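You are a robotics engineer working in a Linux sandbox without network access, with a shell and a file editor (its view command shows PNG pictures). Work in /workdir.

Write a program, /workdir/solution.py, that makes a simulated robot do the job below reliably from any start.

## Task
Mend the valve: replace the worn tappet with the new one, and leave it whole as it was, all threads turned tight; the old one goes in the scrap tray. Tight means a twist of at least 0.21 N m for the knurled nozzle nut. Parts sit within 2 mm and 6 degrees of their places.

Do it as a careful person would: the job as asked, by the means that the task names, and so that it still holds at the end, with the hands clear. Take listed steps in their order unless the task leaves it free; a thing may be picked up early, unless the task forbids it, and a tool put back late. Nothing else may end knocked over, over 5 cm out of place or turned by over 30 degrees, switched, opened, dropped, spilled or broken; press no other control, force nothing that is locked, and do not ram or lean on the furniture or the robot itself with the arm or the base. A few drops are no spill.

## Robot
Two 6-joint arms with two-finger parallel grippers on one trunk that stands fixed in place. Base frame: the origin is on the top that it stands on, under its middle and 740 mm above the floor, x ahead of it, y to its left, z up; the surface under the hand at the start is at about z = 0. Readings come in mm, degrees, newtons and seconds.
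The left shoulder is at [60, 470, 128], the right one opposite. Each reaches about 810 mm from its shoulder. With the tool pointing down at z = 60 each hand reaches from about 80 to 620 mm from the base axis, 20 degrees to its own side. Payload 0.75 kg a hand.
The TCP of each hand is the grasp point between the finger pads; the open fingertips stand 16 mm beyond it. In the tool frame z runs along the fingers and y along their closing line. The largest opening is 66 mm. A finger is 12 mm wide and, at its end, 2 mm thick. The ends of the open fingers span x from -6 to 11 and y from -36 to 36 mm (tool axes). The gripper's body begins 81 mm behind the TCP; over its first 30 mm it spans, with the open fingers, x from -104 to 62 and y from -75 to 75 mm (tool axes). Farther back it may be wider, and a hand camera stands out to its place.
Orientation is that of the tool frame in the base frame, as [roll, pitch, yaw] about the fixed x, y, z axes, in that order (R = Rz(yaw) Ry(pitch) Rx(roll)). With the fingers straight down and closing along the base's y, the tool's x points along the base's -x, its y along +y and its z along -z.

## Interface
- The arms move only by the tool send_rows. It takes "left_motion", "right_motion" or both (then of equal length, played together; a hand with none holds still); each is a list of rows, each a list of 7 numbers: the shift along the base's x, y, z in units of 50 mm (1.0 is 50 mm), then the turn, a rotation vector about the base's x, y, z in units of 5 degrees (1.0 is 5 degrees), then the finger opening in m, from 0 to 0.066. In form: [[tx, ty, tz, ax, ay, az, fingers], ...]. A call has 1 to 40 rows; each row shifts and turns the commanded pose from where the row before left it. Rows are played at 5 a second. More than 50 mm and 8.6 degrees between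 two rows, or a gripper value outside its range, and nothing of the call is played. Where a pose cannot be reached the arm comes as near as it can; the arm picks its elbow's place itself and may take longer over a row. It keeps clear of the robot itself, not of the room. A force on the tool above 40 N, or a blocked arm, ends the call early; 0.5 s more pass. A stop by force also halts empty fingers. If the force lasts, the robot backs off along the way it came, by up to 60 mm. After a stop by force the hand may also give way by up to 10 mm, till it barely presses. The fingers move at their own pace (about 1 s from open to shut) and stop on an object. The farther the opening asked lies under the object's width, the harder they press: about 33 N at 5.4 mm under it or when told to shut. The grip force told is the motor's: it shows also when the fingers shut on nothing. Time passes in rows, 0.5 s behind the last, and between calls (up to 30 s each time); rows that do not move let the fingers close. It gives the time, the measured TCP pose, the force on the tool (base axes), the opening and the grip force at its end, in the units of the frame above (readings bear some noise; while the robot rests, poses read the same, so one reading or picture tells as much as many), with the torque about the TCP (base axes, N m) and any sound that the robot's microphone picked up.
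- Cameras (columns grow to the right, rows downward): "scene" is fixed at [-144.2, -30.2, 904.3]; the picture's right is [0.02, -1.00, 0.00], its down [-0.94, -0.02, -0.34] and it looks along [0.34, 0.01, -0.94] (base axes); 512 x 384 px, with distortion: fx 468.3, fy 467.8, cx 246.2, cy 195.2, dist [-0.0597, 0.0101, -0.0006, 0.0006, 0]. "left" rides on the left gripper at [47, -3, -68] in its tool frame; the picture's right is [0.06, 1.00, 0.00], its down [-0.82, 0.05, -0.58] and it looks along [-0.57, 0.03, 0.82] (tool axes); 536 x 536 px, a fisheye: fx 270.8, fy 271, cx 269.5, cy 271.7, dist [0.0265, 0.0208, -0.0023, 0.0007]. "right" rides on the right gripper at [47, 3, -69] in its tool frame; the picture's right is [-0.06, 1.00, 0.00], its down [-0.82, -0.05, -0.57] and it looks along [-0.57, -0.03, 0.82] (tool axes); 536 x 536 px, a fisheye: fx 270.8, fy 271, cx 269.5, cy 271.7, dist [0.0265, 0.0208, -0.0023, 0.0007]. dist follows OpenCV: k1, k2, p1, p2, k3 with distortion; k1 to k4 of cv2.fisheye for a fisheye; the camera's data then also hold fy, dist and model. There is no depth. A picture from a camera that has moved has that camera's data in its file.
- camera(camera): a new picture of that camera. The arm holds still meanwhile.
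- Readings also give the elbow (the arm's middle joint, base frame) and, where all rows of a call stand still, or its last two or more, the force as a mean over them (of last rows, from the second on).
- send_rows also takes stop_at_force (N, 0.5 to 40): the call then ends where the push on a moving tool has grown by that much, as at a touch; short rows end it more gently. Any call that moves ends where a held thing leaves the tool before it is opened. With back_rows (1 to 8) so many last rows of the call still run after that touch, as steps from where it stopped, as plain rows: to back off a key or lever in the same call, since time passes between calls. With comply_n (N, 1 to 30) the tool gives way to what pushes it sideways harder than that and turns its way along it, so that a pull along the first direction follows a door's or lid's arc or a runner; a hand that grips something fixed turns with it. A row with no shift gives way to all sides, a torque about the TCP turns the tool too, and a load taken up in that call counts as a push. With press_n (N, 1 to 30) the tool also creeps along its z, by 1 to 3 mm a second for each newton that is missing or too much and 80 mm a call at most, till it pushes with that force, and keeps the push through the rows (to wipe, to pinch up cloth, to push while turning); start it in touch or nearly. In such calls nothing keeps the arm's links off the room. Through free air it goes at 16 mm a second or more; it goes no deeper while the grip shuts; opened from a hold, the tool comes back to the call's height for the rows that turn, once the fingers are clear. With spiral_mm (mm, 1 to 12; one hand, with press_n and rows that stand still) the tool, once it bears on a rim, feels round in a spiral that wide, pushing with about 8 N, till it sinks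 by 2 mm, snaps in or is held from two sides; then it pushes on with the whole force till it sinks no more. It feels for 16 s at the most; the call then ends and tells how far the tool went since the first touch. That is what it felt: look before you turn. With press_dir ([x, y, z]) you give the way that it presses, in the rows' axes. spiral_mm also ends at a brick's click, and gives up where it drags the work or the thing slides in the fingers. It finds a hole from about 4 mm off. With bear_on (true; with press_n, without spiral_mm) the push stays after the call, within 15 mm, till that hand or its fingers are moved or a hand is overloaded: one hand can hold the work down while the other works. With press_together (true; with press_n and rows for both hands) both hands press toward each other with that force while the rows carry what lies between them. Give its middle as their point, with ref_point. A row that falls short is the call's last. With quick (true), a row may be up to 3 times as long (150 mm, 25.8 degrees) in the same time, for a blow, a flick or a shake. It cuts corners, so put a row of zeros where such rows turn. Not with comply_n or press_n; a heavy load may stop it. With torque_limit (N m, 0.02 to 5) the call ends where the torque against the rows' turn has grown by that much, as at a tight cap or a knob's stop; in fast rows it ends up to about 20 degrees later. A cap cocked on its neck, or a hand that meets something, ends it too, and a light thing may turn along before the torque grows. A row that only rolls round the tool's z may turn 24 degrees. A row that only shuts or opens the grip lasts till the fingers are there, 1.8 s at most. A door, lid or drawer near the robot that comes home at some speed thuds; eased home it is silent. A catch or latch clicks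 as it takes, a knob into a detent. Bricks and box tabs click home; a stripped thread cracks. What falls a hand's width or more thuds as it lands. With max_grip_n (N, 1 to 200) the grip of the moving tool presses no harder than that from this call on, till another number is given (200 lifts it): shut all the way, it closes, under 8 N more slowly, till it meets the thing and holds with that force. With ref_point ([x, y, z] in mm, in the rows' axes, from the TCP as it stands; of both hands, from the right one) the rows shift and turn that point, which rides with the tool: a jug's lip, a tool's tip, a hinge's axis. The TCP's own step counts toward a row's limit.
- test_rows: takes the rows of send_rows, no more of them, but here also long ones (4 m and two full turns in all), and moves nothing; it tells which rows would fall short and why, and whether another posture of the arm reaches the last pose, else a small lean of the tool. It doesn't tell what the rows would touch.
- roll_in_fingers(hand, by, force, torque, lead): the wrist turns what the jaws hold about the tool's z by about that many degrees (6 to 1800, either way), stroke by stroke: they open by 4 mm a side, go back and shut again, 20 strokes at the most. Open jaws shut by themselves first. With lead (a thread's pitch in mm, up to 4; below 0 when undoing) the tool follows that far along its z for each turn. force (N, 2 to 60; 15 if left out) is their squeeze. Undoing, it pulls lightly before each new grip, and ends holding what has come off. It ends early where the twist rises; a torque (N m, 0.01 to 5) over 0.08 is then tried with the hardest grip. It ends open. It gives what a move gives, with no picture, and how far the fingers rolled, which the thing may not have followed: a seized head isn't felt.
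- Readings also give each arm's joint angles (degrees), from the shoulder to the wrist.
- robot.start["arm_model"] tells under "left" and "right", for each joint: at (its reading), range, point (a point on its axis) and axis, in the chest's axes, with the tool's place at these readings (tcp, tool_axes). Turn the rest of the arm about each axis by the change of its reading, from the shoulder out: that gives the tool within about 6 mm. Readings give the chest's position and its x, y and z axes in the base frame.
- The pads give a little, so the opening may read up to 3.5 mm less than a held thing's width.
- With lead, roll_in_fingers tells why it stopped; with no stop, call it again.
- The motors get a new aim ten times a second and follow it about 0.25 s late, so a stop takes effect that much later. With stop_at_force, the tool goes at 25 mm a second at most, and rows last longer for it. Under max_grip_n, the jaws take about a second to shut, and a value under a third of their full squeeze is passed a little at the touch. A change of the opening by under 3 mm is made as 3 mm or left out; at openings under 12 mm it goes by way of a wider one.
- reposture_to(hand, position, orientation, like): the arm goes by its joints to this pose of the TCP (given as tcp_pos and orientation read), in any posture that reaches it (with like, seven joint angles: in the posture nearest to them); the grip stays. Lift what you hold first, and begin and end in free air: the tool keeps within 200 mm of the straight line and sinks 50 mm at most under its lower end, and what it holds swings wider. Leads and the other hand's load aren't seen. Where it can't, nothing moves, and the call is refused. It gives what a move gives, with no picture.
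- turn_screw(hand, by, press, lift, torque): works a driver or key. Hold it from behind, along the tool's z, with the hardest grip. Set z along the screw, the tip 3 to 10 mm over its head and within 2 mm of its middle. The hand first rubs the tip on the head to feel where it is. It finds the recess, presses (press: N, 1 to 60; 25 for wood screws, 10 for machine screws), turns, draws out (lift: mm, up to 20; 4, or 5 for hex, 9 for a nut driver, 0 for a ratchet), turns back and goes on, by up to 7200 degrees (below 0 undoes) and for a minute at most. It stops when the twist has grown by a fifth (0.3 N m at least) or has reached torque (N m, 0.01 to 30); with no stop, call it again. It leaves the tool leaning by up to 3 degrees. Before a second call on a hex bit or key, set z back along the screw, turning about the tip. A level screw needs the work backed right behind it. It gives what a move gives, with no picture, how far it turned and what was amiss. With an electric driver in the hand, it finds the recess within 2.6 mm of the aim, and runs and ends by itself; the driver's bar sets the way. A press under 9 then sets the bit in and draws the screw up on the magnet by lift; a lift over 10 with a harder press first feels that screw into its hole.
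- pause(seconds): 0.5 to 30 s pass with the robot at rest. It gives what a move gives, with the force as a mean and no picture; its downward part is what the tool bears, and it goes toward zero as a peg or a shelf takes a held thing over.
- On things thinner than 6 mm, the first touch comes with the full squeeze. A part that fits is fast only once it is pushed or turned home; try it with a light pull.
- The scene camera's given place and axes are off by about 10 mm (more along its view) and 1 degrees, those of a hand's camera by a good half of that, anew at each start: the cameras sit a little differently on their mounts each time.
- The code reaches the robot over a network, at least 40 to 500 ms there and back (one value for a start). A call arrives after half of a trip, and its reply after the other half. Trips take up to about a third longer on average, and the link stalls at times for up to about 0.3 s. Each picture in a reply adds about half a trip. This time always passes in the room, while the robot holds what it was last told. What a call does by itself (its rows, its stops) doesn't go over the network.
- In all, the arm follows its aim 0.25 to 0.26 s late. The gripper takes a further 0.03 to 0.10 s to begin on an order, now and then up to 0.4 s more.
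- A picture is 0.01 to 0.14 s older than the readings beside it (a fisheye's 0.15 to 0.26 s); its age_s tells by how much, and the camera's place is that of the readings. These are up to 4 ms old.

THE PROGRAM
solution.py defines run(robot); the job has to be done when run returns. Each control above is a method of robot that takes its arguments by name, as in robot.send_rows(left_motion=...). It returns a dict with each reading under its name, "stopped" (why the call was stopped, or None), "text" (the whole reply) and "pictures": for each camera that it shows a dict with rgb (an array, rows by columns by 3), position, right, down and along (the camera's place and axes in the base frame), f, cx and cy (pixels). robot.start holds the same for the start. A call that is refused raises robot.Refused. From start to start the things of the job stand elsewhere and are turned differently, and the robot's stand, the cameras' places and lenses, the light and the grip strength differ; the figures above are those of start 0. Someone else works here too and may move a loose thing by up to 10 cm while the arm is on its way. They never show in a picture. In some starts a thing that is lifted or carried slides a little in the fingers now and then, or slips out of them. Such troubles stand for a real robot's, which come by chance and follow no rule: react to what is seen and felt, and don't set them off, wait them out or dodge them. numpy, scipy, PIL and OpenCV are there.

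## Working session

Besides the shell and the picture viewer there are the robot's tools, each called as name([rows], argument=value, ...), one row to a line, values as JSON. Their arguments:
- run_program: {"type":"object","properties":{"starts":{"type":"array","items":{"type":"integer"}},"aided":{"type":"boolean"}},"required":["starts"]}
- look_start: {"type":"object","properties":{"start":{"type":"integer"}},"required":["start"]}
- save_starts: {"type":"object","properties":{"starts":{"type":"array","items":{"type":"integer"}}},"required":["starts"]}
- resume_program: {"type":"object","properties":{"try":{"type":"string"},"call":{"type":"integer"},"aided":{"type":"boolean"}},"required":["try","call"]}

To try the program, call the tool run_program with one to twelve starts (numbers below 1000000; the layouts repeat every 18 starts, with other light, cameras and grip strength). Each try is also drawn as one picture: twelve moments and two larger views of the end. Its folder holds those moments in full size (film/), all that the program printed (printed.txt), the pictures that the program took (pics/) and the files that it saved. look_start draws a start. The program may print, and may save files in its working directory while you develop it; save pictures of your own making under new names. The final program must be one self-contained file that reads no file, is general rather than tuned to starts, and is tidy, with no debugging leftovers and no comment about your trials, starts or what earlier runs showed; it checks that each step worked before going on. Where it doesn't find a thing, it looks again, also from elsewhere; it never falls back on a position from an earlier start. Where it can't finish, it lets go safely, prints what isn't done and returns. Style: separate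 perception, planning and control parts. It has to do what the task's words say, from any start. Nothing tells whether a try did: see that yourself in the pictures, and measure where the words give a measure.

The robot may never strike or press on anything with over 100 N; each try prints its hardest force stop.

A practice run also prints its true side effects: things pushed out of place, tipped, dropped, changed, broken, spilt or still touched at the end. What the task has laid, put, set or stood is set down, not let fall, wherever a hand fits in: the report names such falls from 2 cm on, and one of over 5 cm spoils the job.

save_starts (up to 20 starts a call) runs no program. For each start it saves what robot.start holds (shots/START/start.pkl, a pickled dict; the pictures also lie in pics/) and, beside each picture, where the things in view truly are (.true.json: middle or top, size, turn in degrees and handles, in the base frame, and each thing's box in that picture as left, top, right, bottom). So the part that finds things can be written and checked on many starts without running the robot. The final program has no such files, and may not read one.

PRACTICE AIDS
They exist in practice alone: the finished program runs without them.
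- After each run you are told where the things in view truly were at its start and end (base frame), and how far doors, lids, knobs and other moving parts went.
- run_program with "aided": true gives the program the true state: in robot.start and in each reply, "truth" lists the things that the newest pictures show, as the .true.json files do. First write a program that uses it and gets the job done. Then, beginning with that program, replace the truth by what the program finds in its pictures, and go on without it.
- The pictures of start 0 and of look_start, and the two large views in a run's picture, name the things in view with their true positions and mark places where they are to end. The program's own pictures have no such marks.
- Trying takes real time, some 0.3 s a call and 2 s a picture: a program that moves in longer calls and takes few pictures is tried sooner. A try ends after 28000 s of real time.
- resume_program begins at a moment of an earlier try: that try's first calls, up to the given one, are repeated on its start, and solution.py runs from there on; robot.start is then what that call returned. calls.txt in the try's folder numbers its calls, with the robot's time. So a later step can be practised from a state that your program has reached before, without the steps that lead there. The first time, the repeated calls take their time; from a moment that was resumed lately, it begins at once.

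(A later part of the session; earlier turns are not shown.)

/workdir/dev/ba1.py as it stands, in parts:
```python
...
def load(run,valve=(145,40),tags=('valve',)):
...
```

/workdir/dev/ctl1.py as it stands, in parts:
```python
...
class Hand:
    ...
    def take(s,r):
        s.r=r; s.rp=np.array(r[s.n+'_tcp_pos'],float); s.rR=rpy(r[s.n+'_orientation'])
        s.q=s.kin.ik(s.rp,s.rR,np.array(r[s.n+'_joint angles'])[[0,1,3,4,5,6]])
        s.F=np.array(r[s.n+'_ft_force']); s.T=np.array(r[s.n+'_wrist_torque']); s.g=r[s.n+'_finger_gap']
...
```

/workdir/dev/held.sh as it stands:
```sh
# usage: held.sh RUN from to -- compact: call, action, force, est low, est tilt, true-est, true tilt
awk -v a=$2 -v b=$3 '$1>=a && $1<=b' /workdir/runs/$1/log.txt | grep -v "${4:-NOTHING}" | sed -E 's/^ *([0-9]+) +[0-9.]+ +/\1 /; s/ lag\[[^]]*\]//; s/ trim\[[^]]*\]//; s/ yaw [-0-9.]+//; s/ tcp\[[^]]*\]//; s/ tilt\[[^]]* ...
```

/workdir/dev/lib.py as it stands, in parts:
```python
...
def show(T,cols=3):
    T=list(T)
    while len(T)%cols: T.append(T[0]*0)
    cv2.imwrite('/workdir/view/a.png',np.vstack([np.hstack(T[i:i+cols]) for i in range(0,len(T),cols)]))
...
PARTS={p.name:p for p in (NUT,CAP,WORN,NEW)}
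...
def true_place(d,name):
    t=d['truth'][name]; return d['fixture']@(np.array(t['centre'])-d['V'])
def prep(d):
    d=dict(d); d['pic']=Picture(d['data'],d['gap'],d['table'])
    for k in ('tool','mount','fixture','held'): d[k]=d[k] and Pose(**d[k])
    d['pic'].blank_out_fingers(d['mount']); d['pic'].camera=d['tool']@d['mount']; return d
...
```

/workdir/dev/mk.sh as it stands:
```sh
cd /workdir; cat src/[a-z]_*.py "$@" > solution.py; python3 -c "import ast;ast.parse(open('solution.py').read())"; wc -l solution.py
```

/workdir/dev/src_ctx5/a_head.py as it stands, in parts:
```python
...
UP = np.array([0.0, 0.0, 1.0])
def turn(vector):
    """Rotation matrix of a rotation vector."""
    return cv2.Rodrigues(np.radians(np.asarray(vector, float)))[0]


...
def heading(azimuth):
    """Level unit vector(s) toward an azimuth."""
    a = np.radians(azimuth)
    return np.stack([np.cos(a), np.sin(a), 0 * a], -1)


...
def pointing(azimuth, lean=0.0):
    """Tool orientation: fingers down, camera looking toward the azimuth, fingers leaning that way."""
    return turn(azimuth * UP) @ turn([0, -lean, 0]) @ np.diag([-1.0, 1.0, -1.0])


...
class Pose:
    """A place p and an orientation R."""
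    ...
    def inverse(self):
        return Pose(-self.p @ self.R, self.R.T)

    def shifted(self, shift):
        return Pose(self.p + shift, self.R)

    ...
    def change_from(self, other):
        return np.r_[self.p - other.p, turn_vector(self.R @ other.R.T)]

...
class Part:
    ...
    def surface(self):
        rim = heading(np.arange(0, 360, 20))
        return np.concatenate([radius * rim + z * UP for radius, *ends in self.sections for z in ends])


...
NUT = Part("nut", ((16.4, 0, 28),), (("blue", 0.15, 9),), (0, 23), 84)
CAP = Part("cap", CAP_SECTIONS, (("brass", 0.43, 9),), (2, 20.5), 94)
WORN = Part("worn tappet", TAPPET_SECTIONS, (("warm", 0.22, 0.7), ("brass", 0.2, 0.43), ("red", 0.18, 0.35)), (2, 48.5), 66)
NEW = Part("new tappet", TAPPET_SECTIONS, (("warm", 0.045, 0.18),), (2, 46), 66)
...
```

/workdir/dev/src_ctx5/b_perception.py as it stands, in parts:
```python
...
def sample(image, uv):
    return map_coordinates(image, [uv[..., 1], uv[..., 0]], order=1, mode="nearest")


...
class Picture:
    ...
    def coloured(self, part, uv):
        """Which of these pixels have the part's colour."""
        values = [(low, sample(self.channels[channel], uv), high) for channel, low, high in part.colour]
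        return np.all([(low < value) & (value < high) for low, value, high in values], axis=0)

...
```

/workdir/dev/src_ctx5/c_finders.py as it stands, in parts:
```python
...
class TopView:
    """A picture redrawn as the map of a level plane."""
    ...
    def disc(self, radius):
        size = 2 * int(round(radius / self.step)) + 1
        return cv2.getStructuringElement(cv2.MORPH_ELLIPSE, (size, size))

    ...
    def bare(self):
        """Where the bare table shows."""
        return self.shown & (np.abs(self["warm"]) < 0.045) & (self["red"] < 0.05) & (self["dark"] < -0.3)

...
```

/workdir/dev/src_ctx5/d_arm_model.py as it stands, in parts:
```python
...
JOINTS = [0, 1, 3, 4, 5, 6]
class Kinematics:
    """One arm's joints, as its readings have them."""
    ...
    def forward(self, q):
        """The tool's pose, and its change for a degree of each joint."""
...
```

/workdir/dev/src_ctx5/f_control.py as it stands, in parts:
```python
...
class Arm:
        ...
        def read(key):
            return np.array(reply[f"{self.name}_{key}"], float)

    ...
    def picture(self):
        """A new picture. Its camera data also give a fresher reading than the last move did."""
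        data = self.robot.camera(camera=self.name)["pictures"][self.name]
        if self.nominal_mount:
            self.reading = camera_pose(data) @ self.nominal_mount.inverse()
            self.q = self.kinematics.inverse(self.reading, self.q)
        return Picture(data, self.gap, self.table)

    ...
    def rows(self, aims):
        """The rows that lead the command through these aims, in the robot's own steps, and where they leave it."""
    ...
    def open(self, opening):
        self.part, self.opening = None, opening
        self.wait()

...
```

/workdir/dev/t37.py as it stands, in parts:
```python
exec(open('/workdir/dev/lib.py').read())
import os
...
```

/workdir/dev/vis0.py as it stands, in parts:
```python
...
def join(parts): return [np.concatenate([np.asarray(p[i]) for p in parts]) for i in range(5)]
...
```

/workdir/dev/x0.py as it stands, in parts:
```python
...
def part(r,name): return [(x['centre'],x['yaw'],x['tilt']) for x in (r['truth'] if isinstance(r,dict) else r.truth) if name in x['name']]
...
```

View /workdir/runs/034_start74/film.png

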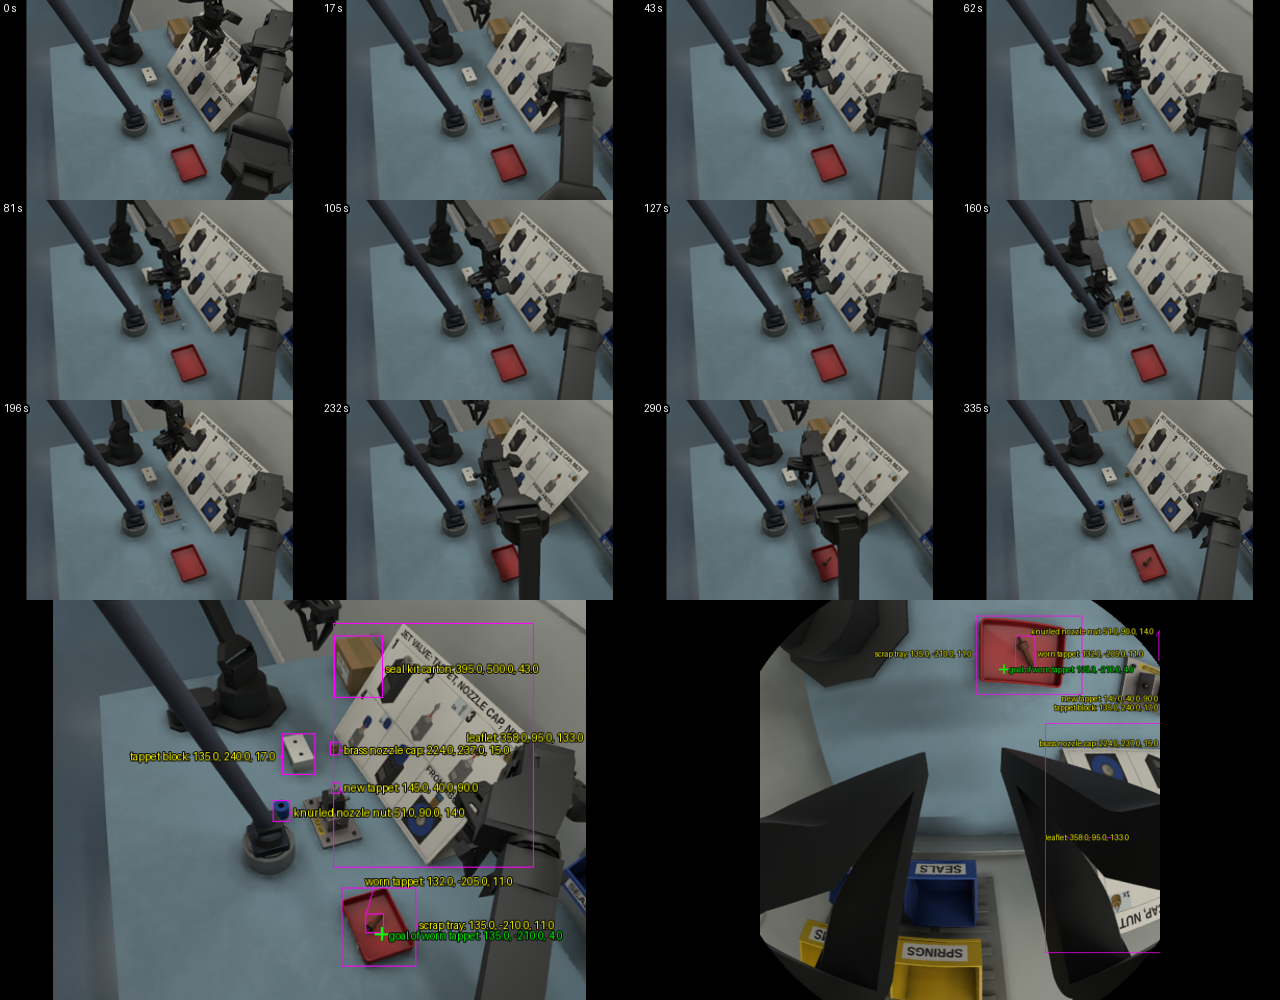

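```bash
cd /workdir && cp solution.py dev/solution_034.py; ls runs/034_start74 runs/034_start74/film; tail -22 runs/034_start74/calls.txt | cut -c1-200
```

```text
runs/034_start74:
calls.txt
film
film.png
pics
printed.txt
solution.py

runs/034_start74/film:
00_0s.png
01_17s.png
02_43s.png
03_62s.png
04_81s.png
05_105s.png
06_127s.png
07_160s.png
08_196s.png
09_232s.png
10_290s.png
11_335s.png
187 299.4 s send_rows
188 300.4 s send_rows
189 301.4 s send_rows
190 302.4 s send_rows
191 303.4 s send_rows
192 304.4 s send_rows
193 305.3 s send_rows
194 306.3 s send_rows
195 307.2 s send_rows
196 308.3 s send_rows
197 309.8 s send_rows
198 311.6 s send_rows
199 311.9 s camera
200 318.8 s send_rows
201 319.2 s test_rows
202 320.1 s send_rows
203 324.3 s send_rows
204 324.6 s camera
205 327.1 s send_rows
206 327.3 s camera
207 332.6 s send_rows
208 334.8 s send_rows
```

```bash
cd /workdir && sh dev/mk.sh dev/harness.py
```

```text
1769 solution.py
```

run_program(starts=[74,69], aided=true)

```text
start 74: the program ran to its end; ended at 583 s after 366 calls; force stops 0; side effects: none; picture: runs/035_start74/film.png
truly, at the start (base frame, mm): new tappet middle [174.0, -71.0, 24.0], turned 136.0 degrees; brass nozzle cap middle [145.0, 40.0, 109.0], turned -90.0 degrees; knurled nozzle nut middle [145.0, 40.0, 98.0], turned -90.0 degrees; scrap tray top [135.0, -210.0, 4.0], turned -90.0 degrees; leaflet middle [358.0, 95.0, 133.0], turned -85.0 degrees; tappet block middle [135.0, 240.0, 17.0], turned -90.0 degrees; scrap tray middle [135.0, -210.0, 11.0], turned -90.0 degrees
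truly, at the end (base frame, mm): brass nozzle cap middle [145.0, 40.0, 109.0], turned -39.0 degrees; knurled nozzle nut middle [145.0, 40.0, 98.0], turned 144.0 degrees; worn tappet middle [132.0, -203.0, 11.0], turned -61.0 degrees; scrap tray top [135.0, -210.0, 4.0], turned -90.0 degrees; tappet block middle [135.0, 240.0, 17.0], turned -90.0 degrees; scrap tray middle [135.0, -210.0, 11.0], turned -90.0 degrees; leaflet middle [358.0, 95.0, 133.0], turned -85.0 degrees; seal kit carton middle [395.0, 500.0, 43.0], turned -94.0 degrees
Setback: the cap has shifted in the fingers.
The valve is mended.

start 69: the program ran to its end; ended at 523 s after 354 calls; force stops 0; side effects: none; picture: runs/035_start69/film.png
truly, at the start (base frame, mm): new tappet middle [196.0, 209.0, 24.0], turned -74.0 degrees; brass nozzle cap middle [145.0, 40.0, 109.0], turned -90.0 degrees; knurled nozzle nut middle [145.0, 40.0, 98.0], turned -90.0 degrees; scrap tray top [135.0, -210.0, 4.0], turned -90.0 degrees; leaflet middle [372.0, 93.0, 133.0], turned -91.0 degrees; tappet block middle [135.0, 240.0, 17.0], turned -90.0 degrees; scrap tray middle [135.0, -210.0, 11.0], turned -90.0 degrees; seal kit carton middle [395.0, 500.0, 43.0], turned -94.0 degrees
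truly, at the end (base frame, mm): brass nozzle cap middle [145.0, 41.0, 109.0], turned -76.0 degrees; knurled nozzle nut middle [145.0, 40.0, 98.0], turned -64.0 degrees; worn tappet middle [126.0, -212.0, 11.0], turned -60.0 degrees; scrap tray top [135.0, -210.0, 4.0], turned -90.0 degrees; tappet block middle [135.0, 240.0, 17.0], turned -90.0 degrees; scrap tray middle [135.0, -210.0, 11.0], turned -90.0 degrees; leaflet middle [372.0, 93.0, 133.0], turned -91.0 degrees; seal kit carton middle [395.0, 500.0, 43.0], turned -94.0 degrees
The valve is mended.
```

```bash
cd /workdir && grep -n "MOVED\|fixture\|spot cap\|choose_grip\|reaches\|park\|raises\|stand " runs/035_start74/log.txt | cut -c1-220; ls runs/034_start74/pics | tail -30 | tr '\n' ' '
```

```text
12: 16   27.3  fixture [149.1  38.2   0. ] -2.2 true [145.  40.   0.] tray [ 135. -209.   11.] block [135. 237.  17.] leaflet [348.  56. 127.] new [173.5 -70.1   0. ] [174. -71.  24.]
72: 77  137.4  park left
76: 80  149.0    stand left -165
121:107  191.9  park right
130:109  195.5    stand right 0
150:120  208.3      spot cap True [ 69.1 -74.7   0. ] (array([ 67., -73.,  15.]), 0)
188:138  232.5    reaches True
203:146  245.0    !! MOVED worn tappet [133.0, -207.0, 21.0] 54 -> [132.0, -203.0, 11.0] 83
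209:149  251.1    choose_grip new tappet
211:150  251.1      reaches True
253:183  294.2    choose_grip cap
255:184  294.2      reaches True
260:187  300.6      spot cap True [ 66.6 -74.4   0. ] (array([ 67., -73.,  15.]), 0)
265:189  303.4      spot cap True [ 67.5 -75.    0. ] (array([ 67., -73.,  15.]), 0)
297:202  319.7    raises Setback('the cap has shifted in the fingers')
299:202  319.7    park right
308:204  323.7      stand right 0
328:214  335.9        spot cap True [145.7 -87.4   0. ] (array([145., -86.,  15.]), 0)
330:214  335.9    choose_grip cap
332:215  335.9      reaches True
337:218  340.6      spot cap True [144.9 -87.6   0. ] (array([145., -86.,  15.]), 0)
342:220  343.4      spot cap True [145.5 -87.9   0. ] (array([145., -86.,  15.]), 0)
392:253  381.0    choose_grip nut
396:255  388.0      reaches True
402:259  399.9      !! MOVED nut [51.0, 87.0, 14.0] 0 -> [0.0, 165.0, 14.0] 0
415:262  409.1    choose_grip nut
417:263  409.1      reaches True
153_left.json 153_left.png 157_right.json 157_right.png 160_right.json 160_right.png 175_right.json 175_right.png 178_right.json 178_right.png 182_right.json 182_right.png 194_right.json 194_right.png 199_right.json 199_right.png 201_right.json 201_right.png 208_right.json 208_right.png 211_right.json 211_right.png 215_right.json 215_right.png 234_right.json 234_right.png 240_left.json 240_left.png 242_left.json 242_left.png 
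```

```bash
cd /workdir && ls runs/034_start74/pics | grep png | tr '\n' ' '; python3 -c "
import cv2,numpy as np,json
fs=['142_left','153_left','240_left','242_left']
import glob,os
fs=[f for f in sorted(glob.glob('runs/034_start74/pics/*_left.png'))][-6:]
T=[]
for f in fs:
    im=cv2.imread(f)[::-1,::-1].copy(); j=json.load(open(f[:-3]+'json')); print(f,j.get('position'))
    T.append(cv2.resize(im,(400,400)))
cv2.imwrite('view/a.png',np.vstack([np.hstack(T[:3]),np.hstack(T[3:])]))"
```

```text
000_left.png 000_right.png 000_scene.png 008_left.png 011_left.png 016_right.png 019_right.png 023_left.png 025_left.png 030_left.png 104_left.png 108_left.png 110_left.png 119_left.png 122_left.png 125_left.png 139_left.png 142_left.png 144_left.png 153_left.png 157_right.png 160_right.png 175_right.png 178_right.png 182_right.png 194_right.png 199_right.png 201_right.png 208_right.png 211_right.png 215_right.png 234_right.png 240_left.png 242_left.png runs/034_start74/pics/139_left.png [114.7, 43.2, 204.5]
runs/034_start74/pics/142_left.png [193.0, 204.7, 255.9]
runs/034_start74/pics/144_left.png [195.8, 204.7, 137.7]
runs/034_start74/pics/153_left.png [197.7, 201.4, 132.4]
runs/034_start74/pics/240_left.png [197.6, 204.1, 210.5]
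runs/034_start74/pics/242_left.png [196.1, 204.0, 125.4]
```

View /workdir/view/a.png

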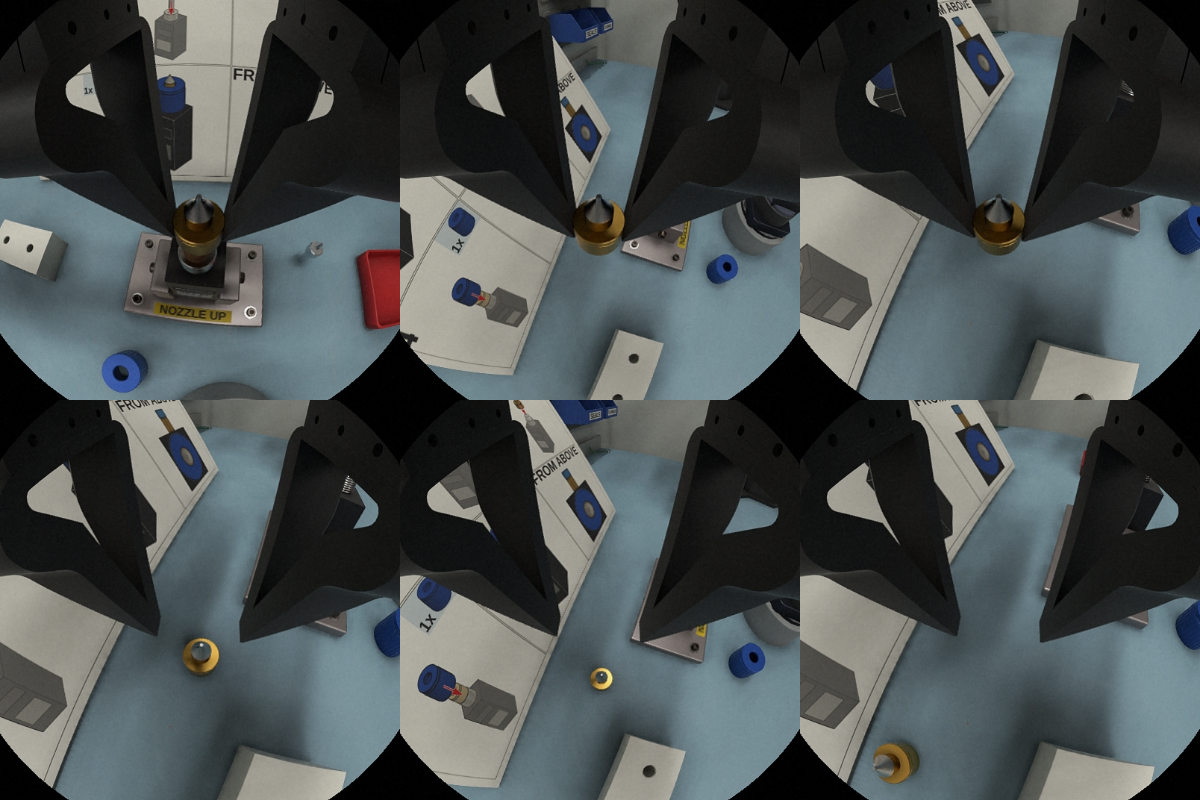

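```bash
cd /workdir && grep -l "left the\|MOVED" runs/0[23]*/log.txt runs/03*/printed.txt 2>/dev/null | wc -l; grep -H "left the \(fingers\|tool\)\|shifted in" runs/*/log.txt runs/*/printed.txt | grep -v "^runs/032" | cut -c1-170 | sort -u -t: -k1,1; echo; grep -H "MOVED" runs/*/log.txt | grep -v "^runs/032" | grep -v "worn tappet.* 5[0-9] ->" | sed -E 's/runs.//; s/.log.txt: *[0-9]+ +[0-9.]+ +!! MOVED//; s/\.0//g' | cut -c1-130
```

```text
56
runs/028_start0/log.txt: 87  153.7    !! STOPPED stopped in row 10 (left hand): the held thing left the tool; the commanded pose is now the measured one
runs/028_start0/printed.txt:Not done: the nut has left the fingers.
runs/030_start22/log.txt: 87  133.3    !! STOPPED stopped in row 5 (left hand): the held thing left the tool; the commanded pose is now the measured one
runs/030_start22/printed.txt:SETBACK the nut has left the fingers
runs/030_start29/log.txt: 86  170.5    !! STOPPED stopped in row 21 (left hand): the held thing left the tool; the commanded pose is now the measured one
runs/030_start29/printed.txt:SETBACK the nut has left the fingers
runs/030_start30/log.txt: 89  140.6    !! STOPPED stopped in row 33 (left hand): the held thing left the tool; the commanded pose is now the measured one
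runs/030_start30/printed.txt:SETBACK the nut has left the fingers
runs/031_start35/log.txt:254  349.5    raises Setback('the nut has shifted in the fingers')
runs/031_start35/printed.txt:Setback: the nut has shifted in the fingers.
runs/033_start57/log.txt:268  396.0    raises Setback('the nut has shifted in the fingers')
runs/033_start57/printed.txt:Setback: the nut has shifted in the fingers.
runs/034_start69/printed.txt:Setback: the worn tappet has left the fingers.
runs/034_start70/printed.txt:Setback: the nut has shifted in the fingers.
runs/035_start74/log.txt:202  319.7    raises Setback('the cap has shifted in the fingers')
runs/035_start74/printed.txt:Setback: the cap has shifted in the fingers.

029_start0 worn tappet [135, -209, 22] 49 -> [137, -211, 11] 83
029_start17 worn tappet [133, -211, 23] 45 -> [136, -217, 11] 83
029_start3 worn tappet [133, -213, 22] 47 -> [133, -216, 11] 83
029_start6 worn tappet [81, -212, 24] 42 -> [81, -212, 11] 83
030_start20 worn tappet [131, -209, 24] 43 -> [123, -183, 11] 83
030_start20 nut [145, 32, 134] 25 -> [145, 30, 196] 25
030_start20 nut [145, 30, 196] 25 -> [147, 34, 115] 30
030_start23 worn tappet [127, -204, 24] 42 -> [117, -178, 11] 83
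030_start25 worn tappet [132, -208, 24] 43 -> [133, -208, 11] 83
030_start26 worn tappet [134, -217, 23] 44 -> [134, -221, 11] 83
030_start26 cap [145, -80, 15] 0 -> [77, -84, 15] 0
030_start27 worn tappet [131, -207, 23] 46 -> [131, -209, 11] 83
030_start27 cap [147, 37, 119] 0 -> [147, 37, 178] 1
030_start27 cap [147, 37, 178] 1 -> [217, -164, 15] 0
030_start28 worn tappet [134, -210, 23] 44 -> [133, -207, 11] 83
030_start31 worn tappet [136, -213, 22] 47 -> [137, -213, 11] 83
030_start32 worn tappet [127, -207, 24] 41 -> [126, -205, 11] 83
030_start32 cap [145, 37, 123] 0 -> [145, 35, 182] 0
030_start32 cap [145, 35, 182] 0 -> [166, -118, 11] 90
031_start33 worn tappet [126, -212, 22] 48 -> [129, -213, 11] 83
031_start36 worn tappet [130, -211, 22] 47 -> [130, -211, 11] 83
031_start37 worn tappet [76, -214, 23] 47 -> [78, -214, 11] 83
031_start38 worn tappet [124, -213, 22] 48 -> [119, -205, 11] 83
031_start40 worn tappet [128, -211, 22] 47 -> [131, -213, 11] 83
031_start41 worn tappet [129, -208, 22] 49 -> [132, -212, 11] 83
031_start42 cap [136, -74, 18] 25 -> [134, -81, 15] 0
033_start59 worn tappet [137, -204, 18] 62 -> [138, -204, 11] 83
033_start61 worn tappet [127, -211, 22] 49 -> [128, -210, 11] 83
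035_start69 worn tappet [126, -211, 22] 47 -> [126, -212, 11] 83
035_start69 cap [142, -76, 15] 0 -> [209, -94, 15] 0
035_start74 nut [51, 87, 14] 0 -> [0, 165, 14] 0
```

```bash
cd /workdir && python3 dev/t37.py 032 | cut -c1-1500; cat runs/032_start*/printed.txt | grep DROP | cut -c1-110
```

```text
Counter({('46', 'nut', 90): 31, ('46', 'cap', 90): 26, ('45', 'nut', 90): 23, ('47', 'cap', 147): 22, ('45', 'new tappet', 83): 21, ('46', 'new tappet', 0): 19, ('45', 'worn tappet', 0): 18, ('51', 'worn tappet', 107): 18, ('47', 'nut', 90): 17, ('48', 'worn tappet', 83): 15, ('51', 'new tappet', 0): 15, ('50', 'nut', 30): 2, ('51', 'nut', 90): 2, ('52', 'nut', 29): 2, ('50', 'nut', 31): 1, ('52', 'nut', 30): 1})
DROP nut True [162.  54. 148.] [169. 180.  17.] 90 152.0
DROP cap False [142. -80.  48.] [140. -78.  15.] 0 -47.0
DROP worn tappet True [146.  33. 105.] [146.  34. 118.] 0 -93.0
DROP new tappet True [149.  40. 133.] [205. -12.   7.] 83 -167.0
DROP nut True [153.  60. 151.] [166. 152.  17.] 90 167.0
DROP cap True [136.  38. 142.] [70. 25. 11.] 90 -80.0
DROP worn tappet False [145. -76.  26.] [143. -76.  24.] 0 -91.0
DROP new tappet True [140.  43. 112.] [139.  44. 118.] 0 30.0
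DROP nut True [150.  23. 155.] [247. -76.  17.] 90 -41.0
DROP cap True [154.  45. 148.] [262.  74.  13.] 147 -84.0
DROP worn tappet False [151. -89.  27.] [150. -90.  24.] 0 -94.0
DROP new tappet False [48. 92. 47.] [46. 94. 24.] 0 -147.0
DROP nut True [167.  45. 149.] [208. 100.  14.] 0 -143.0
DROP cap False [176. -75.  47.] [171. -69.  15.] 0 -141.0
DROP worn tappet True [150.  36. 127.] [ 58. -12.   7.] 83 -178.0
DROP new tappet False [45. 93. 23.] [41. 93. 24.] 0 93.0
DROP nut True [131.  49. 163.] [-123.  244.   17.] 90 -103.0
DROP cap True [136.  45. 135.] [-10.  73.  15.] 0 -104.0
DROP worn tappet False [148. -84.  50.] [150. -83.  24.] 0 -80.0
DROP new tappet False [49. 99. 25.] [47. 97. 24.] 0 -35.0
DROP nut True [140.  31. 145.] [142.  35. 114.] 30 -56.0
DROP nut True [136.  30. 155.] [ -71. -377.   17.] 90 66.0
DROP cap False [142. -76.  21.] [142. -75.  15.] 0 -135.0
DROP worn tappet False [142. -76.  46.] [166. -96.  11.] 107 -152.0
DROP new tappet True [142.  45. 129.] [142.  47. 118.] 0 -86.0
DROP nut True [156.  36. 138.] [152.  37. 115.] 29 109.0
```

View /workdir/view/a.png

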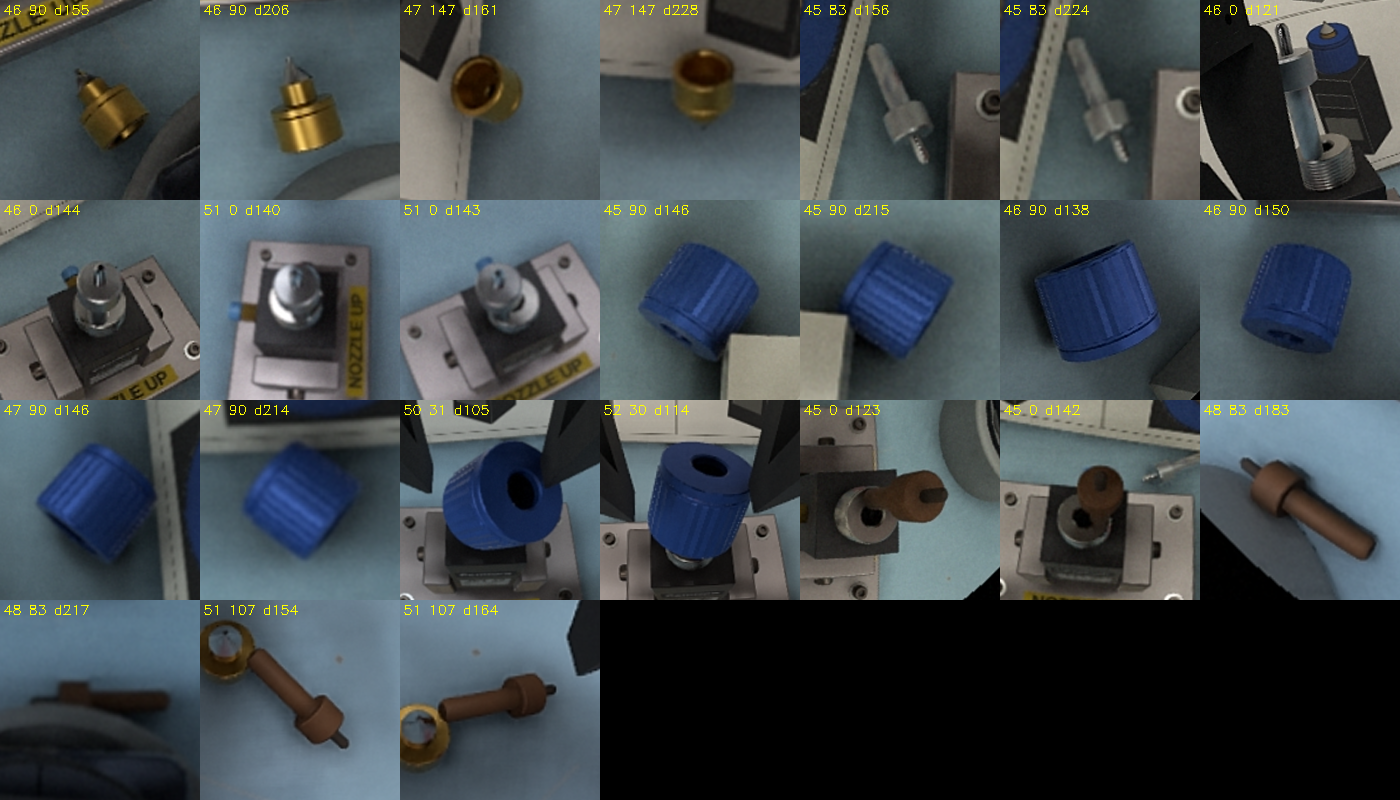

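```bash
cd /workdir && for r in 028_start0 030_start22 030_start29 030_start30; do echo == $r; grep -B3 -A6 "STOPPED" runs/$r/log.txt | sed -E 's/^ *([0-9]+) +[0-9.]+ +/\1 /; s/ lag\[[^]]*\]//; s/ trim\[[^]]*\]//; s/\[ +/[/g; s/ +\]/]/g; s/  +/ /g' | grep -v "fit " | cut -c1-230 | head -8; tail -1 runs/$r/log.txt | cut -c1-200; done; python3 - <<'E'
import pickle
for r,n in (('028_start0',87),('030_start22',87),('030_start29',86),('030_start30',89)):
    try:
        C,_=pickle.load(open(f'runs/{r}/calls.pkl','rb'))
        for c in C[n-2:n]: print(r,c[0],c[2].get('left_tcp_pos'),c[2].get('left_finger_gap'),len(c[1].get('left_motion',[])),c[2].get('stopped'))
    except Exception as e: print(r,e)
E
```

```text
== 028_start0
83 roll -165 l F[0.0, 3.0, 0.0] T-0.02 gap 42.8 tcp[144.8 38.3 113.] tilt[0.3 0.9] az-85
85 settle 2 [-0. -0.3 0.2 -1.5 0.4 -1.] l F[0.8, 1.6, 0.6] T0.04 gap 42.8 tcp[145. 40.3 113.1] tilt[0.4 1.5] az-84
86 grasp True l F[-1.2, 2.2, -0.6] T0.0 gap 30.9 tcp[144.7 40.2 113.2] tilt[0.5 1.5] az-84 | nut low[145. 40. 90.3] tilt 0.6 true-est[0.2 0. -0.3] truetilt 0 yaw 111.0 [-0.8 0. 22.9]
87 !! STOPPED stopped in row 10 (left hand): the held thing left the tool; the commanded pose is now the measured one
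87 !! EXTRA {'stopped in row 10 (left hand)': 'the held thing left the tool; the commanded pose is now the measured one'}
87 raises Dropped('the nut has left the fingers')
87 END {'new tappet': ([193.0, 190.0, 24.0], 0), 'cap': ([145.0, 40.0, 109.0], 0), 'nut': ([145.0, 40.0, 104.0], 0)}
 87  153.7  END {'new tappet': ([193.0, 190.0, 24.0], 0), 'cap': ([145.0, 40.0, 109.0], 0), 'nut': ([145.0, 40.0, 104.0], 0)}
== 030_start22
86 look #2 [-0.07 0.03 -0.63 0.04 0.07 0.01] 89 0.88 l F[1.1, -3.1, -1.5] T0.02 gap 31.9 tcp[145.5 39.9 151.3] tilt[-0.3 0.2] az80 | nut low[145.2 39.8 126.9] tilt 0.4 true-est[-0.3 -0.8 0.1] truetilt 0 yaw 112.0
86 park left
87 !! STOPPED stopped in row 5 (left hand): the held thing left the tool; the commanded pose is now the measured one
87 !! EXTRA {'stopped in row 5 (left hand)': 'the held thing left the tool; the commanded pose is now the measured one'}
87 raises Setback('the nut has left the fingers')
88 move 1 [-0.7 1.1 -6.1 0.8 0.3 0.6] l F[-3.1, 7.7, -4.3] T-0.01 gap 0.0 tcp[149. 48.9 252.] tilt[0.2 -1.] az66
90 move 1 [-0.4 0.8 -6.1 0.9 0.2 -0.] l F[-1.9, 8.4, -4.4] T0.0 gap 65.9 tcp[149.5 47.8 258.6] tilt[0.2 -0.9] az66
92 move 1 [-0.6 1.8 0.4 0. -0.2 -0.1] l F[0.3, -0.2, 0.4] T0.03 gap 65.9 tcp[154.4 131.9 289.6] tilt[-0.2 -0.] az0
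113  181.6  END {'new tappet': ([22.0, 172.0, 24.0], 0), 'cap': ([145.0, 39.0, 109.0], 0), 'nut': ([145.0, 40.0, 104.0], 0)}
== 030_start29
85 look #2 [-0.23 0.25 0.43 -0.2 0.02 0.05] 90 0.92 l F[1.1, -6.7, 0.1] T-0.04 gap 31.7 tcp[145.5 41.7 154.1] tilt[-0.4 0.2] az81 | nut low[145. 41.1 129.1] tilt 0.8 true-est[-0.2 -0.2 -0.1] truetilt 1 yaw 117.0
85 park left
86 !! STOPPED stopped in row 21 (left hand): the held thing left the tool; the commanded pose is now the measured one
86 !! EXTRA {'stopped in row 21 (left hand)': 'the held thing left the tool; the commanded pose is now the measured one'}
86 raises Setback('the nut has left the fingers')
87 move 1 [0.7 2.4 -6.3 0.8 -0.3 0.4] l F[-0.2, 0.2, -3.5] T-0.04 gap 0.0 tcp[47. 104.7 136.5] tilt[0.3 -0.9] az15
89 move 1 [-0.5 2.7 -4.4 1.1 -0.2 0.4] l F[-0.5, -1.0, -4.7] T0.0 gap 66.1 tcp[47.4 101.9 189.4] tilt[-0.3 -1.1] az14
91 move 1 [-0.1 0. 0.1 -0.1 -0.3 -0.1] l F[-1.1, 6.0, -4.3] T-0.02 gap 66.1 tcp[158.4 130.4 289.9] tilt[-0.3 0.1] az0
112  232.3  END {'new tappet': ([142.0, 155.0, 24.0], 0), 'cap': ([145.0, 40.0, 109.0], 0), 'nut': ([45.0, 105.0, 14.0], 0)}
== 030_start30
88 look #2 [-0.37 -0.02 -0.37 -0.25 -0.08 0.01] 86 0.88 l F[0.8, -4.3, -3.0] T0.0 gap 31.2 tcp[145.2 39.5 150.7] tilt[0.5 -3.6] az81 | nut low[145.9 40.6 127.8] tilt 2.1 true-est[-0.7 -0.1 -0.8] truetilt 2 yaw 119.0
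88 park left
89 !! STOPPED stopped in row 33 (left hand): the held thing left the tool; the commanded pose is now the measured one
89 !! EXTRA {'stopped in row 33 (left hand)': 'the held thing left the tool; the commanded pose is now the measured one'}
89 raises Setback('the nut has left the fingers')
90 move 1 [0.3 3.9 -6.3 1.1 -0. -0.2] l F[0.8, 0.7, -3.6] T0.01 gap 0.0 tcp[44. 104.2 138.5] tilt[-0.8 0.1] az-75
92 move 1 [-0.7 2.9 -6.4 1.3 -0.2 -0.2] l F[0.2, -0.8, -4.2] T0.0 gap 65.6 tcp[45.4 101. 191.4] tilt[-0.2 -1.3] az-75
94 move 1 [-1.2 -1.7 0.4 -0.1 0.3 0.2] l F[-0.3, -2.5, -1.1] T-0.02 gap 65.6 tcp[156.1 131.6 289.6] tilt[0.3 0.1] az-0
115  191.5  END {'new tappet': ([209.0, 184.0, 24.0], 0), 'cap': ([145.0, 40.0, 109.0], 0), 'nut': ([43.0, 105.0, 14.0], 0)}
028_start0 send_rows [144.5, 35.6, 110.6] 30.9 2 None
028_start0 send_rows [118.8, 31.4, 111.3] 0.0 14 stopped in row 10 (left hand): the held thing left the tool; the commanded pose is now the measured one
030_start22 camera None None 0 None
030_start22 send_rows [153.3, 42.6, 185.5] 0.0 33 stopped in row 5 (left hand): the held thing left the tool; the commanded pose is now the measured one
030_start29 camera None None 0 None
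030_start29 send_rows [48.8, 103.4, 69.3] 0.0 21 stopped in row 21 (left hand): the held thing left the tool; the commanded pose is now the measured one
030_start30 camera None None 0 None
030_start30 send_rows [39.2, 105.7, 71.8] 0.0 33 stopped in row 33 (left hand): the held thing left the tool; the commanded pose is now the measured one
```

```bash
cd /workdir && cat > dev/t40.py <<'E'
exec(open('/workdir/dev/lib.py').read())
C,start=pickle.load(open('runs/035_start74/calls.pkl','rb'))
print([c[2]['text'][:200] for c in C if c[0]=='test_rows'][:1])
for side,sg,places in (('left',1,[(60,110),(190,150),(220,240),(30,260)]),('right',-1,[(70,-75),(150,-90),(210,-20)])):
    k=Kinematics(start,side); print(side,k.range.tolist())
    q0=k.inverse(Pose((190,sg*260,300),pointing(0)),np.array(start[side+'_joint angles'])[JOINTS])
    print(q0)
    for p in places:
        print(p)
        for lean in (-40,-20,0,20,35,48):
            s=''
            for az in sg*np.arange(-240,121,15):
                q=q0; last=Pose((190,sg*260,300),pointing(0))
                for t in np.linspace(0,1,9)[1:]:
                    q=k.inverse(Pose(np.array((190,sg*260,300))*(1-t)+t*np.array([*p,185]),pointing(az*t)),q)
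                for t in np.linspace(0,1,5)[1:]:
                    q=k.inverse(Pose((*p,185-165*t),pointing(az,lean*t)),q)
                bad=np.flatnonzero((q<k.range[:,0]+2)|(q>k.range[:,1]-2)); ok=np.abs(k.forward(q)[0].change_from(Pose((*p,20),pointing(az,lean)))).max()<.1
                s+=' x' if not ok else ' .' if not len(bad) else f' {bad[0]}'
            print(f'{lean:4d}',s)
print('     '+''.join(f'{a//15%10:2d}' if a%90==0 else '  ' for a in np.abs(np.arange(-240,121,15))))
E
python3 dev/t40.py
```

```text
['every row is in reach']
left [[-175.0, 175.0], [-104.0, 70.0], [2.0, 178.0], [-175.0, 175.0], [-105.0, 126.0], [-175.0, 175.0]]
[ 58.2  -19.66  96.38   0.04 103.32  58.16]
(60, 110)
 -40  . . . . . . . . . . . . . . . . . . . . . . 5 5 5
 -20  . . . . . . . . . . . . . . . . . . . . . . 5 5 5
   0  . . . . . . . . . . . . . . . . . . . . . . 5 5 5
  20  . . . . . . . . . . . . . . . . . . . . . . 5 5 5
  35  . . . . . . . . . . . . . . . . . . . . . . 5 5 5
  48  . . . . . . . . . . . . . . . . . . . . . . 5 5 5
(190, 150)
 -40  . . . . . . . . . . . . . . . . . . . . . . . . 5
 -20  . . . . . . . . . . . . . . . . . . . . . . . . 5
   0  . . . . . . . . . . . . . . . . . . . . . . . . 5
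  20  5 . . . . . . . . . . . . . . . . . . . . . . 5 5
  35  5 . . . . . . . . . . . . . . . . . . . . . . 5 5
  48  5 . . . . . . . . . . . . . . . . . . . . . . 5 5
(220, 240)
 -40  . . . . . . . . . . . . . . . . . . . . . . . . 5
 -20  5 . . . . . . . . . . . . . . . . . . . . . . . .
   0  5 . . . . . . . . . . . . . . . . . . . . . . . 5
  20  5 5 . . . . . . . . . . . . . . . . . . . . . . 5
  35  5 5 . . . . . . . . . . . . . . . . . . . . . . 5
  48  5 5 . . . . . . . . . . . . . . . . . . . . . . 5
(30, 260)
 -40  . . . . . . . . . . . . . . . . . . . . . . 5 5 5
 -20  . . . . . . . . . . . . . . . . . . . . . . 5 5 5
   0  . . . . . . . . . . . . . . . . . . . . . 5 5 5 5
  20  . . . . . . . . . . . . . . . . . . . . . 5 5 5 5
  35  . . . . . . . . . . . . . . . . . . . . . 5 5 5 5
  48  . . . . . . . . . 2 2 . . . . . . . . . . 5 5 5 5
right [[-175.0, 175.0], [-104.0, 70.0], [2.0, 178.0], [-175.0, 175.0], [-105.0, 126.0], [-175.0, 175.0]]
[ 58.22 -19.66  96.36   0.04 103.33  58.18]
(70, -75)
 -40  . . . . . . . . . . . . . . . . . . . . . . . 5 5
 -20  . . . . . . . . . . . . . . . . . . . . . . 5 5 5
   0  . . . . . . . . . . . . . . . . . . . . . . 5 5 5
  20  . . . . . . . . . . . . . . . . . . . . . . 5 5 5
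  35  . . . . . . . . . . . . . . . . . . . . . . 5 5 5
  48  . . . . . . . . . . . . . . . . . . . . . . 5 5 5
(150, -90)
 -40  . . . . . . . . . . . . . . . . . . . . . . . . 5
 -20  . . . . . . . . . . . . . . . . . . . . . . . 5 5
   0  . . . . . . . . . . . . . . . . . . . . . . . 5 5
  20  . . . . . . . . . . . . . . . . . . . . . . . 5 5
  35  . . . . . . . . . . . . . . . . . . . . . . . 5 5
  48  . . . . . . . . . . . . . . . . . . . . . . . 5 5
(210, -20)
 -40  . . . . . . . . . . 4 1 1 . . . . . . . . . . . 5
 -20  . . . . . . . . . . . . . . . . . . . . . . . 5 5
   0  . . . . . . . . . . . . . . . . . . . . . . . 5 5
  20  . . . . . . . . . . . . . . . . . . . . . . . 5 5
  35  . . . . . . . . . . . . . . . . . . . . . . . 5 5
  48  x x . . . . . . . . . . . . . . . . . . . 1 x x x
              2           6           0           6    
```

```bash
cd /workdir && cat > dev/t41.py <<'E'
exec(open('/workdir/dev/lib.py').read())
RESTS={NUT:(0,90,180),CAP:(0,90,147),WORN:(0,83,107),NEW:(83,107)}
HOLES={NUT:((6.2,28),(11.0,0)),CAP:(),WORN:(),NEW:()}
def lying(part,place,tilt,azimuth):
    R=turn(azimuth*UP)@turn([0,tilt,0]); low=(part.surface()@R.T)[:,2].min()
    return Pose(np.r_[(place-R@part.middle)[:2],-low],R)
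def silhouette(part,pose,eye,centre,reach):
    rim=heading(np.arange(0,360,15)); mask=np.zeros((2*reach+1,)*2,np.uint8)
    def draw(radius,ends,value):
        ray=pose@np.concatenate([radius*rim+z*UP for z in ends])-eye
        flat=(eye-centre+ray*(centre[2]-eye[2])/ray[:,2:])[:,1::-1]+reach
        cv2.fillConvexPoly(mask,cv2.convexHull(np.round(16*flat).astype(np.int32)),value,shift=4)
    for radius,*ends in part.sections[:2]: draw(radius-0.4,ends,1)
    for radius,z in HOLES[part]:
        if ((pose.inverse()@eye)[2]-z)*(z-1)>0: draw(radius-0.4,[z],2)
    return mask
def match(part,picture,place,full=False):
    view=TopView(picture,part.radius,place[:2],(48,48),1.0); centre=np.r_[place[:2],part.radius]
    col=view.coloured(part)
    inside=(2.0*col-view.shown).astype(np.float32); outside=(1.0*view.bare()-col).astype(np.float32)
    out=[]
    for tilt in RESTS[part]:
        for azimuth in range(0,360,6) if tilt%180 else [0]:
            pose=lying(part,centre,tilt,azimuth); m=silhouette(part,pose,picture.camera.p,centre,38)
            body=(m==1).astype(np.float32)-(m==2); ring=(cv2.dilate(m,view.disc(3))>0)&(m==0)
            score=(cv2.matchTemplate(inside,body,cv2.TM_CCORR)+cv2.matchTemplate(outside,ring.astype(np.float32),cv2.TM_CCORR))/((m>0).sum()+ring.sum())
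            k=np.unravel_index(score.argmax(),score.shape)
            out.append((score.max(),tilt,azimuth,pose.shifted([k[0]-10,k[1]-10,0])))
    return out if full else max(out,key=lambda o:o[0])
if __name__=='__main__':
    import time
    D=pickle.load(open('dev/fallen.pkl','rb')); T=[]; rows={}
    for d in D:
        t=d['truth'][d['name']]
        if t['centre'][2]>60: continue
        p=prep(d); part=PARTS[d['name']]; c=true_place(p,d['name']); t0=time.time()
        if d['dist']>400: continue
        o=match(part,p['pic'],c+[3,-2,0],True); b=max(o,key=lambda o:o[0]); up=max([x[0] for x in o if x[1]==0],default=0)
        flip=max(x[0] for x in o if x[1]==b[1] and abs((x[2]-b[2])%360-180)<40) if b[1]%180 else 0
        e=b[3]@(part.length/2*UP)-c
        rows.setdefault((d['name'],d['run'][-2:],t['tilt']),[]).append((d['dist'],f"d{d['dist']:.0f}:{b[0]:.2f}/{up:.2f}/{flip:.2f} t{b[1]} a{b[2]} e{np.hypot(*e[:2]):.0f}"))
    for k,v in rows.items():
        print(k); print('   ',' | '.join(x[1] for x in sorted(v)[::2]))
    print(time.time()-t0)
E
python3 dev/t41.py
```

```text
('nut', '45', 90)
    d146:0.78/0.52/0.73 t90 a60 e0 | d214:0.79/0.51/0.76 t90 a144 e1 | d250:0.79/0.52/0.75 t90 a240 e3 | d252:0.78/0.46/0.77 t90 a240 e3 | d276:0.81/0.52/0.80 t90 a240 e2 | d284:0.80/0.53/0.78 t90 a240 e2 | d290:0.80/0.37/0.69 t90 a60 e2 | d314:0.82/0.53/0.78 t90 a240 e1 | d328:0.77/0.54/0.72 t90 a324 e1 | d342:0.74/0.48/0.73 t90 a60 e1 | d349:0.76/0.56/0.72 t90 a240 e1
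('new tappet', '45', 83)
    d156:0.63/0.00/0.38 t83 a120 e2 | d204:0.63/0.00/0.43 t107 a96 e1 | d229:0.64/0.00/0.39 t83 a114 e1 | d258:0.67/0.00/0.39 t83 a114 e2 | d270:0.63/0.00/0.38 t83 a120 e2 | d274:0.59/0.00/0.38 t107 a114 e3 | d302:0.46/0.00/0.42 t107 a120 e8 | d323:0.58/0.00/0.51 t107 a132 e3 | d346:0.65/0.00/0.40 t83 a120 e1 | d386:0.63/0.00/0.44 t83 a120 e1
('nut', '46', 90)
    d138:0.83/0.57/0.81 t90 a258 e0 | d149:0.89/0.57/0.87 t90 a78 e2 | d217:0.80/0.56/0.77 t90 a78 e0 | d223:0.73/0.47/0.67 t90 a252 e3 | d228:0.83/0.45/0.74 t90 a78 e2 | d234:0.86/0.45/0.76 t90 a78 e2 | d243:0.66/0.44/0.61 t90 a162 e1 | d247:0.84/0.58/0.77 t90 a258 e1 | d259:0.83/0.50/0.78 t90 a78 e1 | d267:0.82/0.50/0.79 t90 a78 e2 | d293:0.79/0.61/0.69 t90 a258 e2 | d303:0.80/0.43/0.72 t90 a78 e1 | d317:-0.18/-0.59/-0.52 t90 a84 e9 | d348:0.82/0.57/0.77 t90 a168 e0 | d356:0.79/0.57/0.73 t90 a72 e1
('cap', '46', 90)
    d155:0.67/0.61/0.61 t90 a12 e1 | d201:0.58/0.58/0.00 t0 a0 e7 | d208:0.55/0.51/0.44 t147 a114 e8 | d221:0.54/0.52/0.53 t90 a234 e13 | d226:0.19/0.14/0.15 t90 a24 e0 | d236:0.53/0.49/0.50 t90 a12 e1 | d247:0.58/0.52/0.54 t90 a12 e1 | d261:0.52/0.50/0.42 t147 a240 e7 | d265:0.56/0.52/0.51 t90 a12 e1 | d285:0.54/0.48/0.45 t147 a222 e7 | d344:0.49/0.46/0.40 t147 a228 e7 | d364:0.51/0.44/0.47 t90 a0 e1
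('nut', '47', 90)
    d146:0.80/0.54/0.78 t90 a228 e2 | d199:0.75/0.42/0.65 t90 a228 e4 | d214:0.79/0.52/0.79 t90 a228 e1 | d236:0.76/0.56/0.66 t90 a234 e1 | d253:0.76/0.45/0.65 t90 a234 e1 | d296:0.74/0.50/0.67 t90 a48 e3 | d329:0.74/0.56/0.69 t90 a228 e1 | d369:0.69/0.52/0.64 t90 a144 e1
('cap', '47', 147)
    d161:0.60/0.50/0.56 t147 a300 e9 | d201:0.50/0.50/0.00 t0 a0 e13 | d229:0.53/0.49/0.52 t147 a324 e8 | d255:0.46/0.45/0.41 t147 a12 e4 | d271:0.52/0.52/0.00 t0 a0 e9 | d278:0.24/0.21/0.24 t90 a54 e20 | d283:0.43/0.41/0.36 t147 a18 e5 | d304:0.38/0.28/0.36 t147 a192 e3 | d317:0.38/0.35/0.38 t90 a150 e11 | d340:0.45/0.45/0.00 t0 a0 e5 | d380:0.38/0.30/0.29 t147 a72 e5
('worn tappet', '48', 83)
    d183:0.57/0.16/0.25 t83 a96 e2 | d207:0.21/-0.09/0.07 t83 a96 e1 | d218:0.34/0.16/0.20 t83 a96 e2 | d247:-0.04/-0.15/-0.17 t83 a192 e18 | d291:0.36/0.12/0.20 t83 a90 e1 | d365:0.13/-0.15/0.04 t83 a90 e4 | d378:0.18/0.00/0.10 t83 a90 e5
('worn tappet', '51', 107)
    d154:0.68/0.40/0.30 t83 a306 e2 | d156:0.60/0.35/0.28 t83 a306 e2 | d214:0.55/0.36/0.26 t107 a312 e2 | d223:0.57/0.44/0.28 t83 a306 e2 | d233:0.53/0.39/0.26 t107 a312 e3 | d304:0.27/0.03/0.12 t107 a312 e2 | d309:0.32/0.17/0.17 t107 a312 e2 | d356:0.34/0.29/0.20 t83 a306 e2
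0.13834857940673828
```

```bash
cd /workdir && cat > dev/t42.py <<'E'
__name__='x'
exec(open('/workdir/dev/t41.py').read())
D=pickle.load(open('dev/fallen.pkl','rb')); T=[]; n={}
for d in sorted(D,key=lambda d:d['dist']):
    t=d['truth'][d['name']]; k=(d['name'],d['run'])
    if t['centre'][2]>60: continue
    n[k]=n.get(k,0)+1
    if n[k] not in ((1,3,5,7) if d['name']=='cap' else (1,3)): continue
    p=prep(d); part=PARTS[d['name']]; c=true_place(p,d['name']); pic=p['pic']
    b=match(part,pic,c); cen=np.r_[(b[3]@part.middle)[:2],part.radius]
    view=TopView(pic,part.radius,cen[:2],(38,38),1.0); m=silhouette(part,b[3],pic.camera.p,cen,38)
    rgb=np.stack([sample(pic.data['rgb'][...,i].astype(float),view.uv) for i in (2,1,0)],-1).astype(np.uint8)
    im=np.stack([view.bare()*160,view.coloured(part)*255,(m==1)*200],-1).astype(np.uint8)
    im=np.hstack([cv2.resize(rgb,(154,154)),cv2.resize(im,(154,154),interpolation=cv2.INTER_NEAREST)])
    cv2.putText(im,f"{d['run'][-2:]} d{d['dist']:.0f} {b[0]:.2f} t{b[1]}",(2,12),0,.4,(0,255,255),1); T.append((k,im))
show([t[1] for t in sorted(T,key=lambda t:t[0])],4)
E
python3 dev/t42.py
```

```text
(no output)
```

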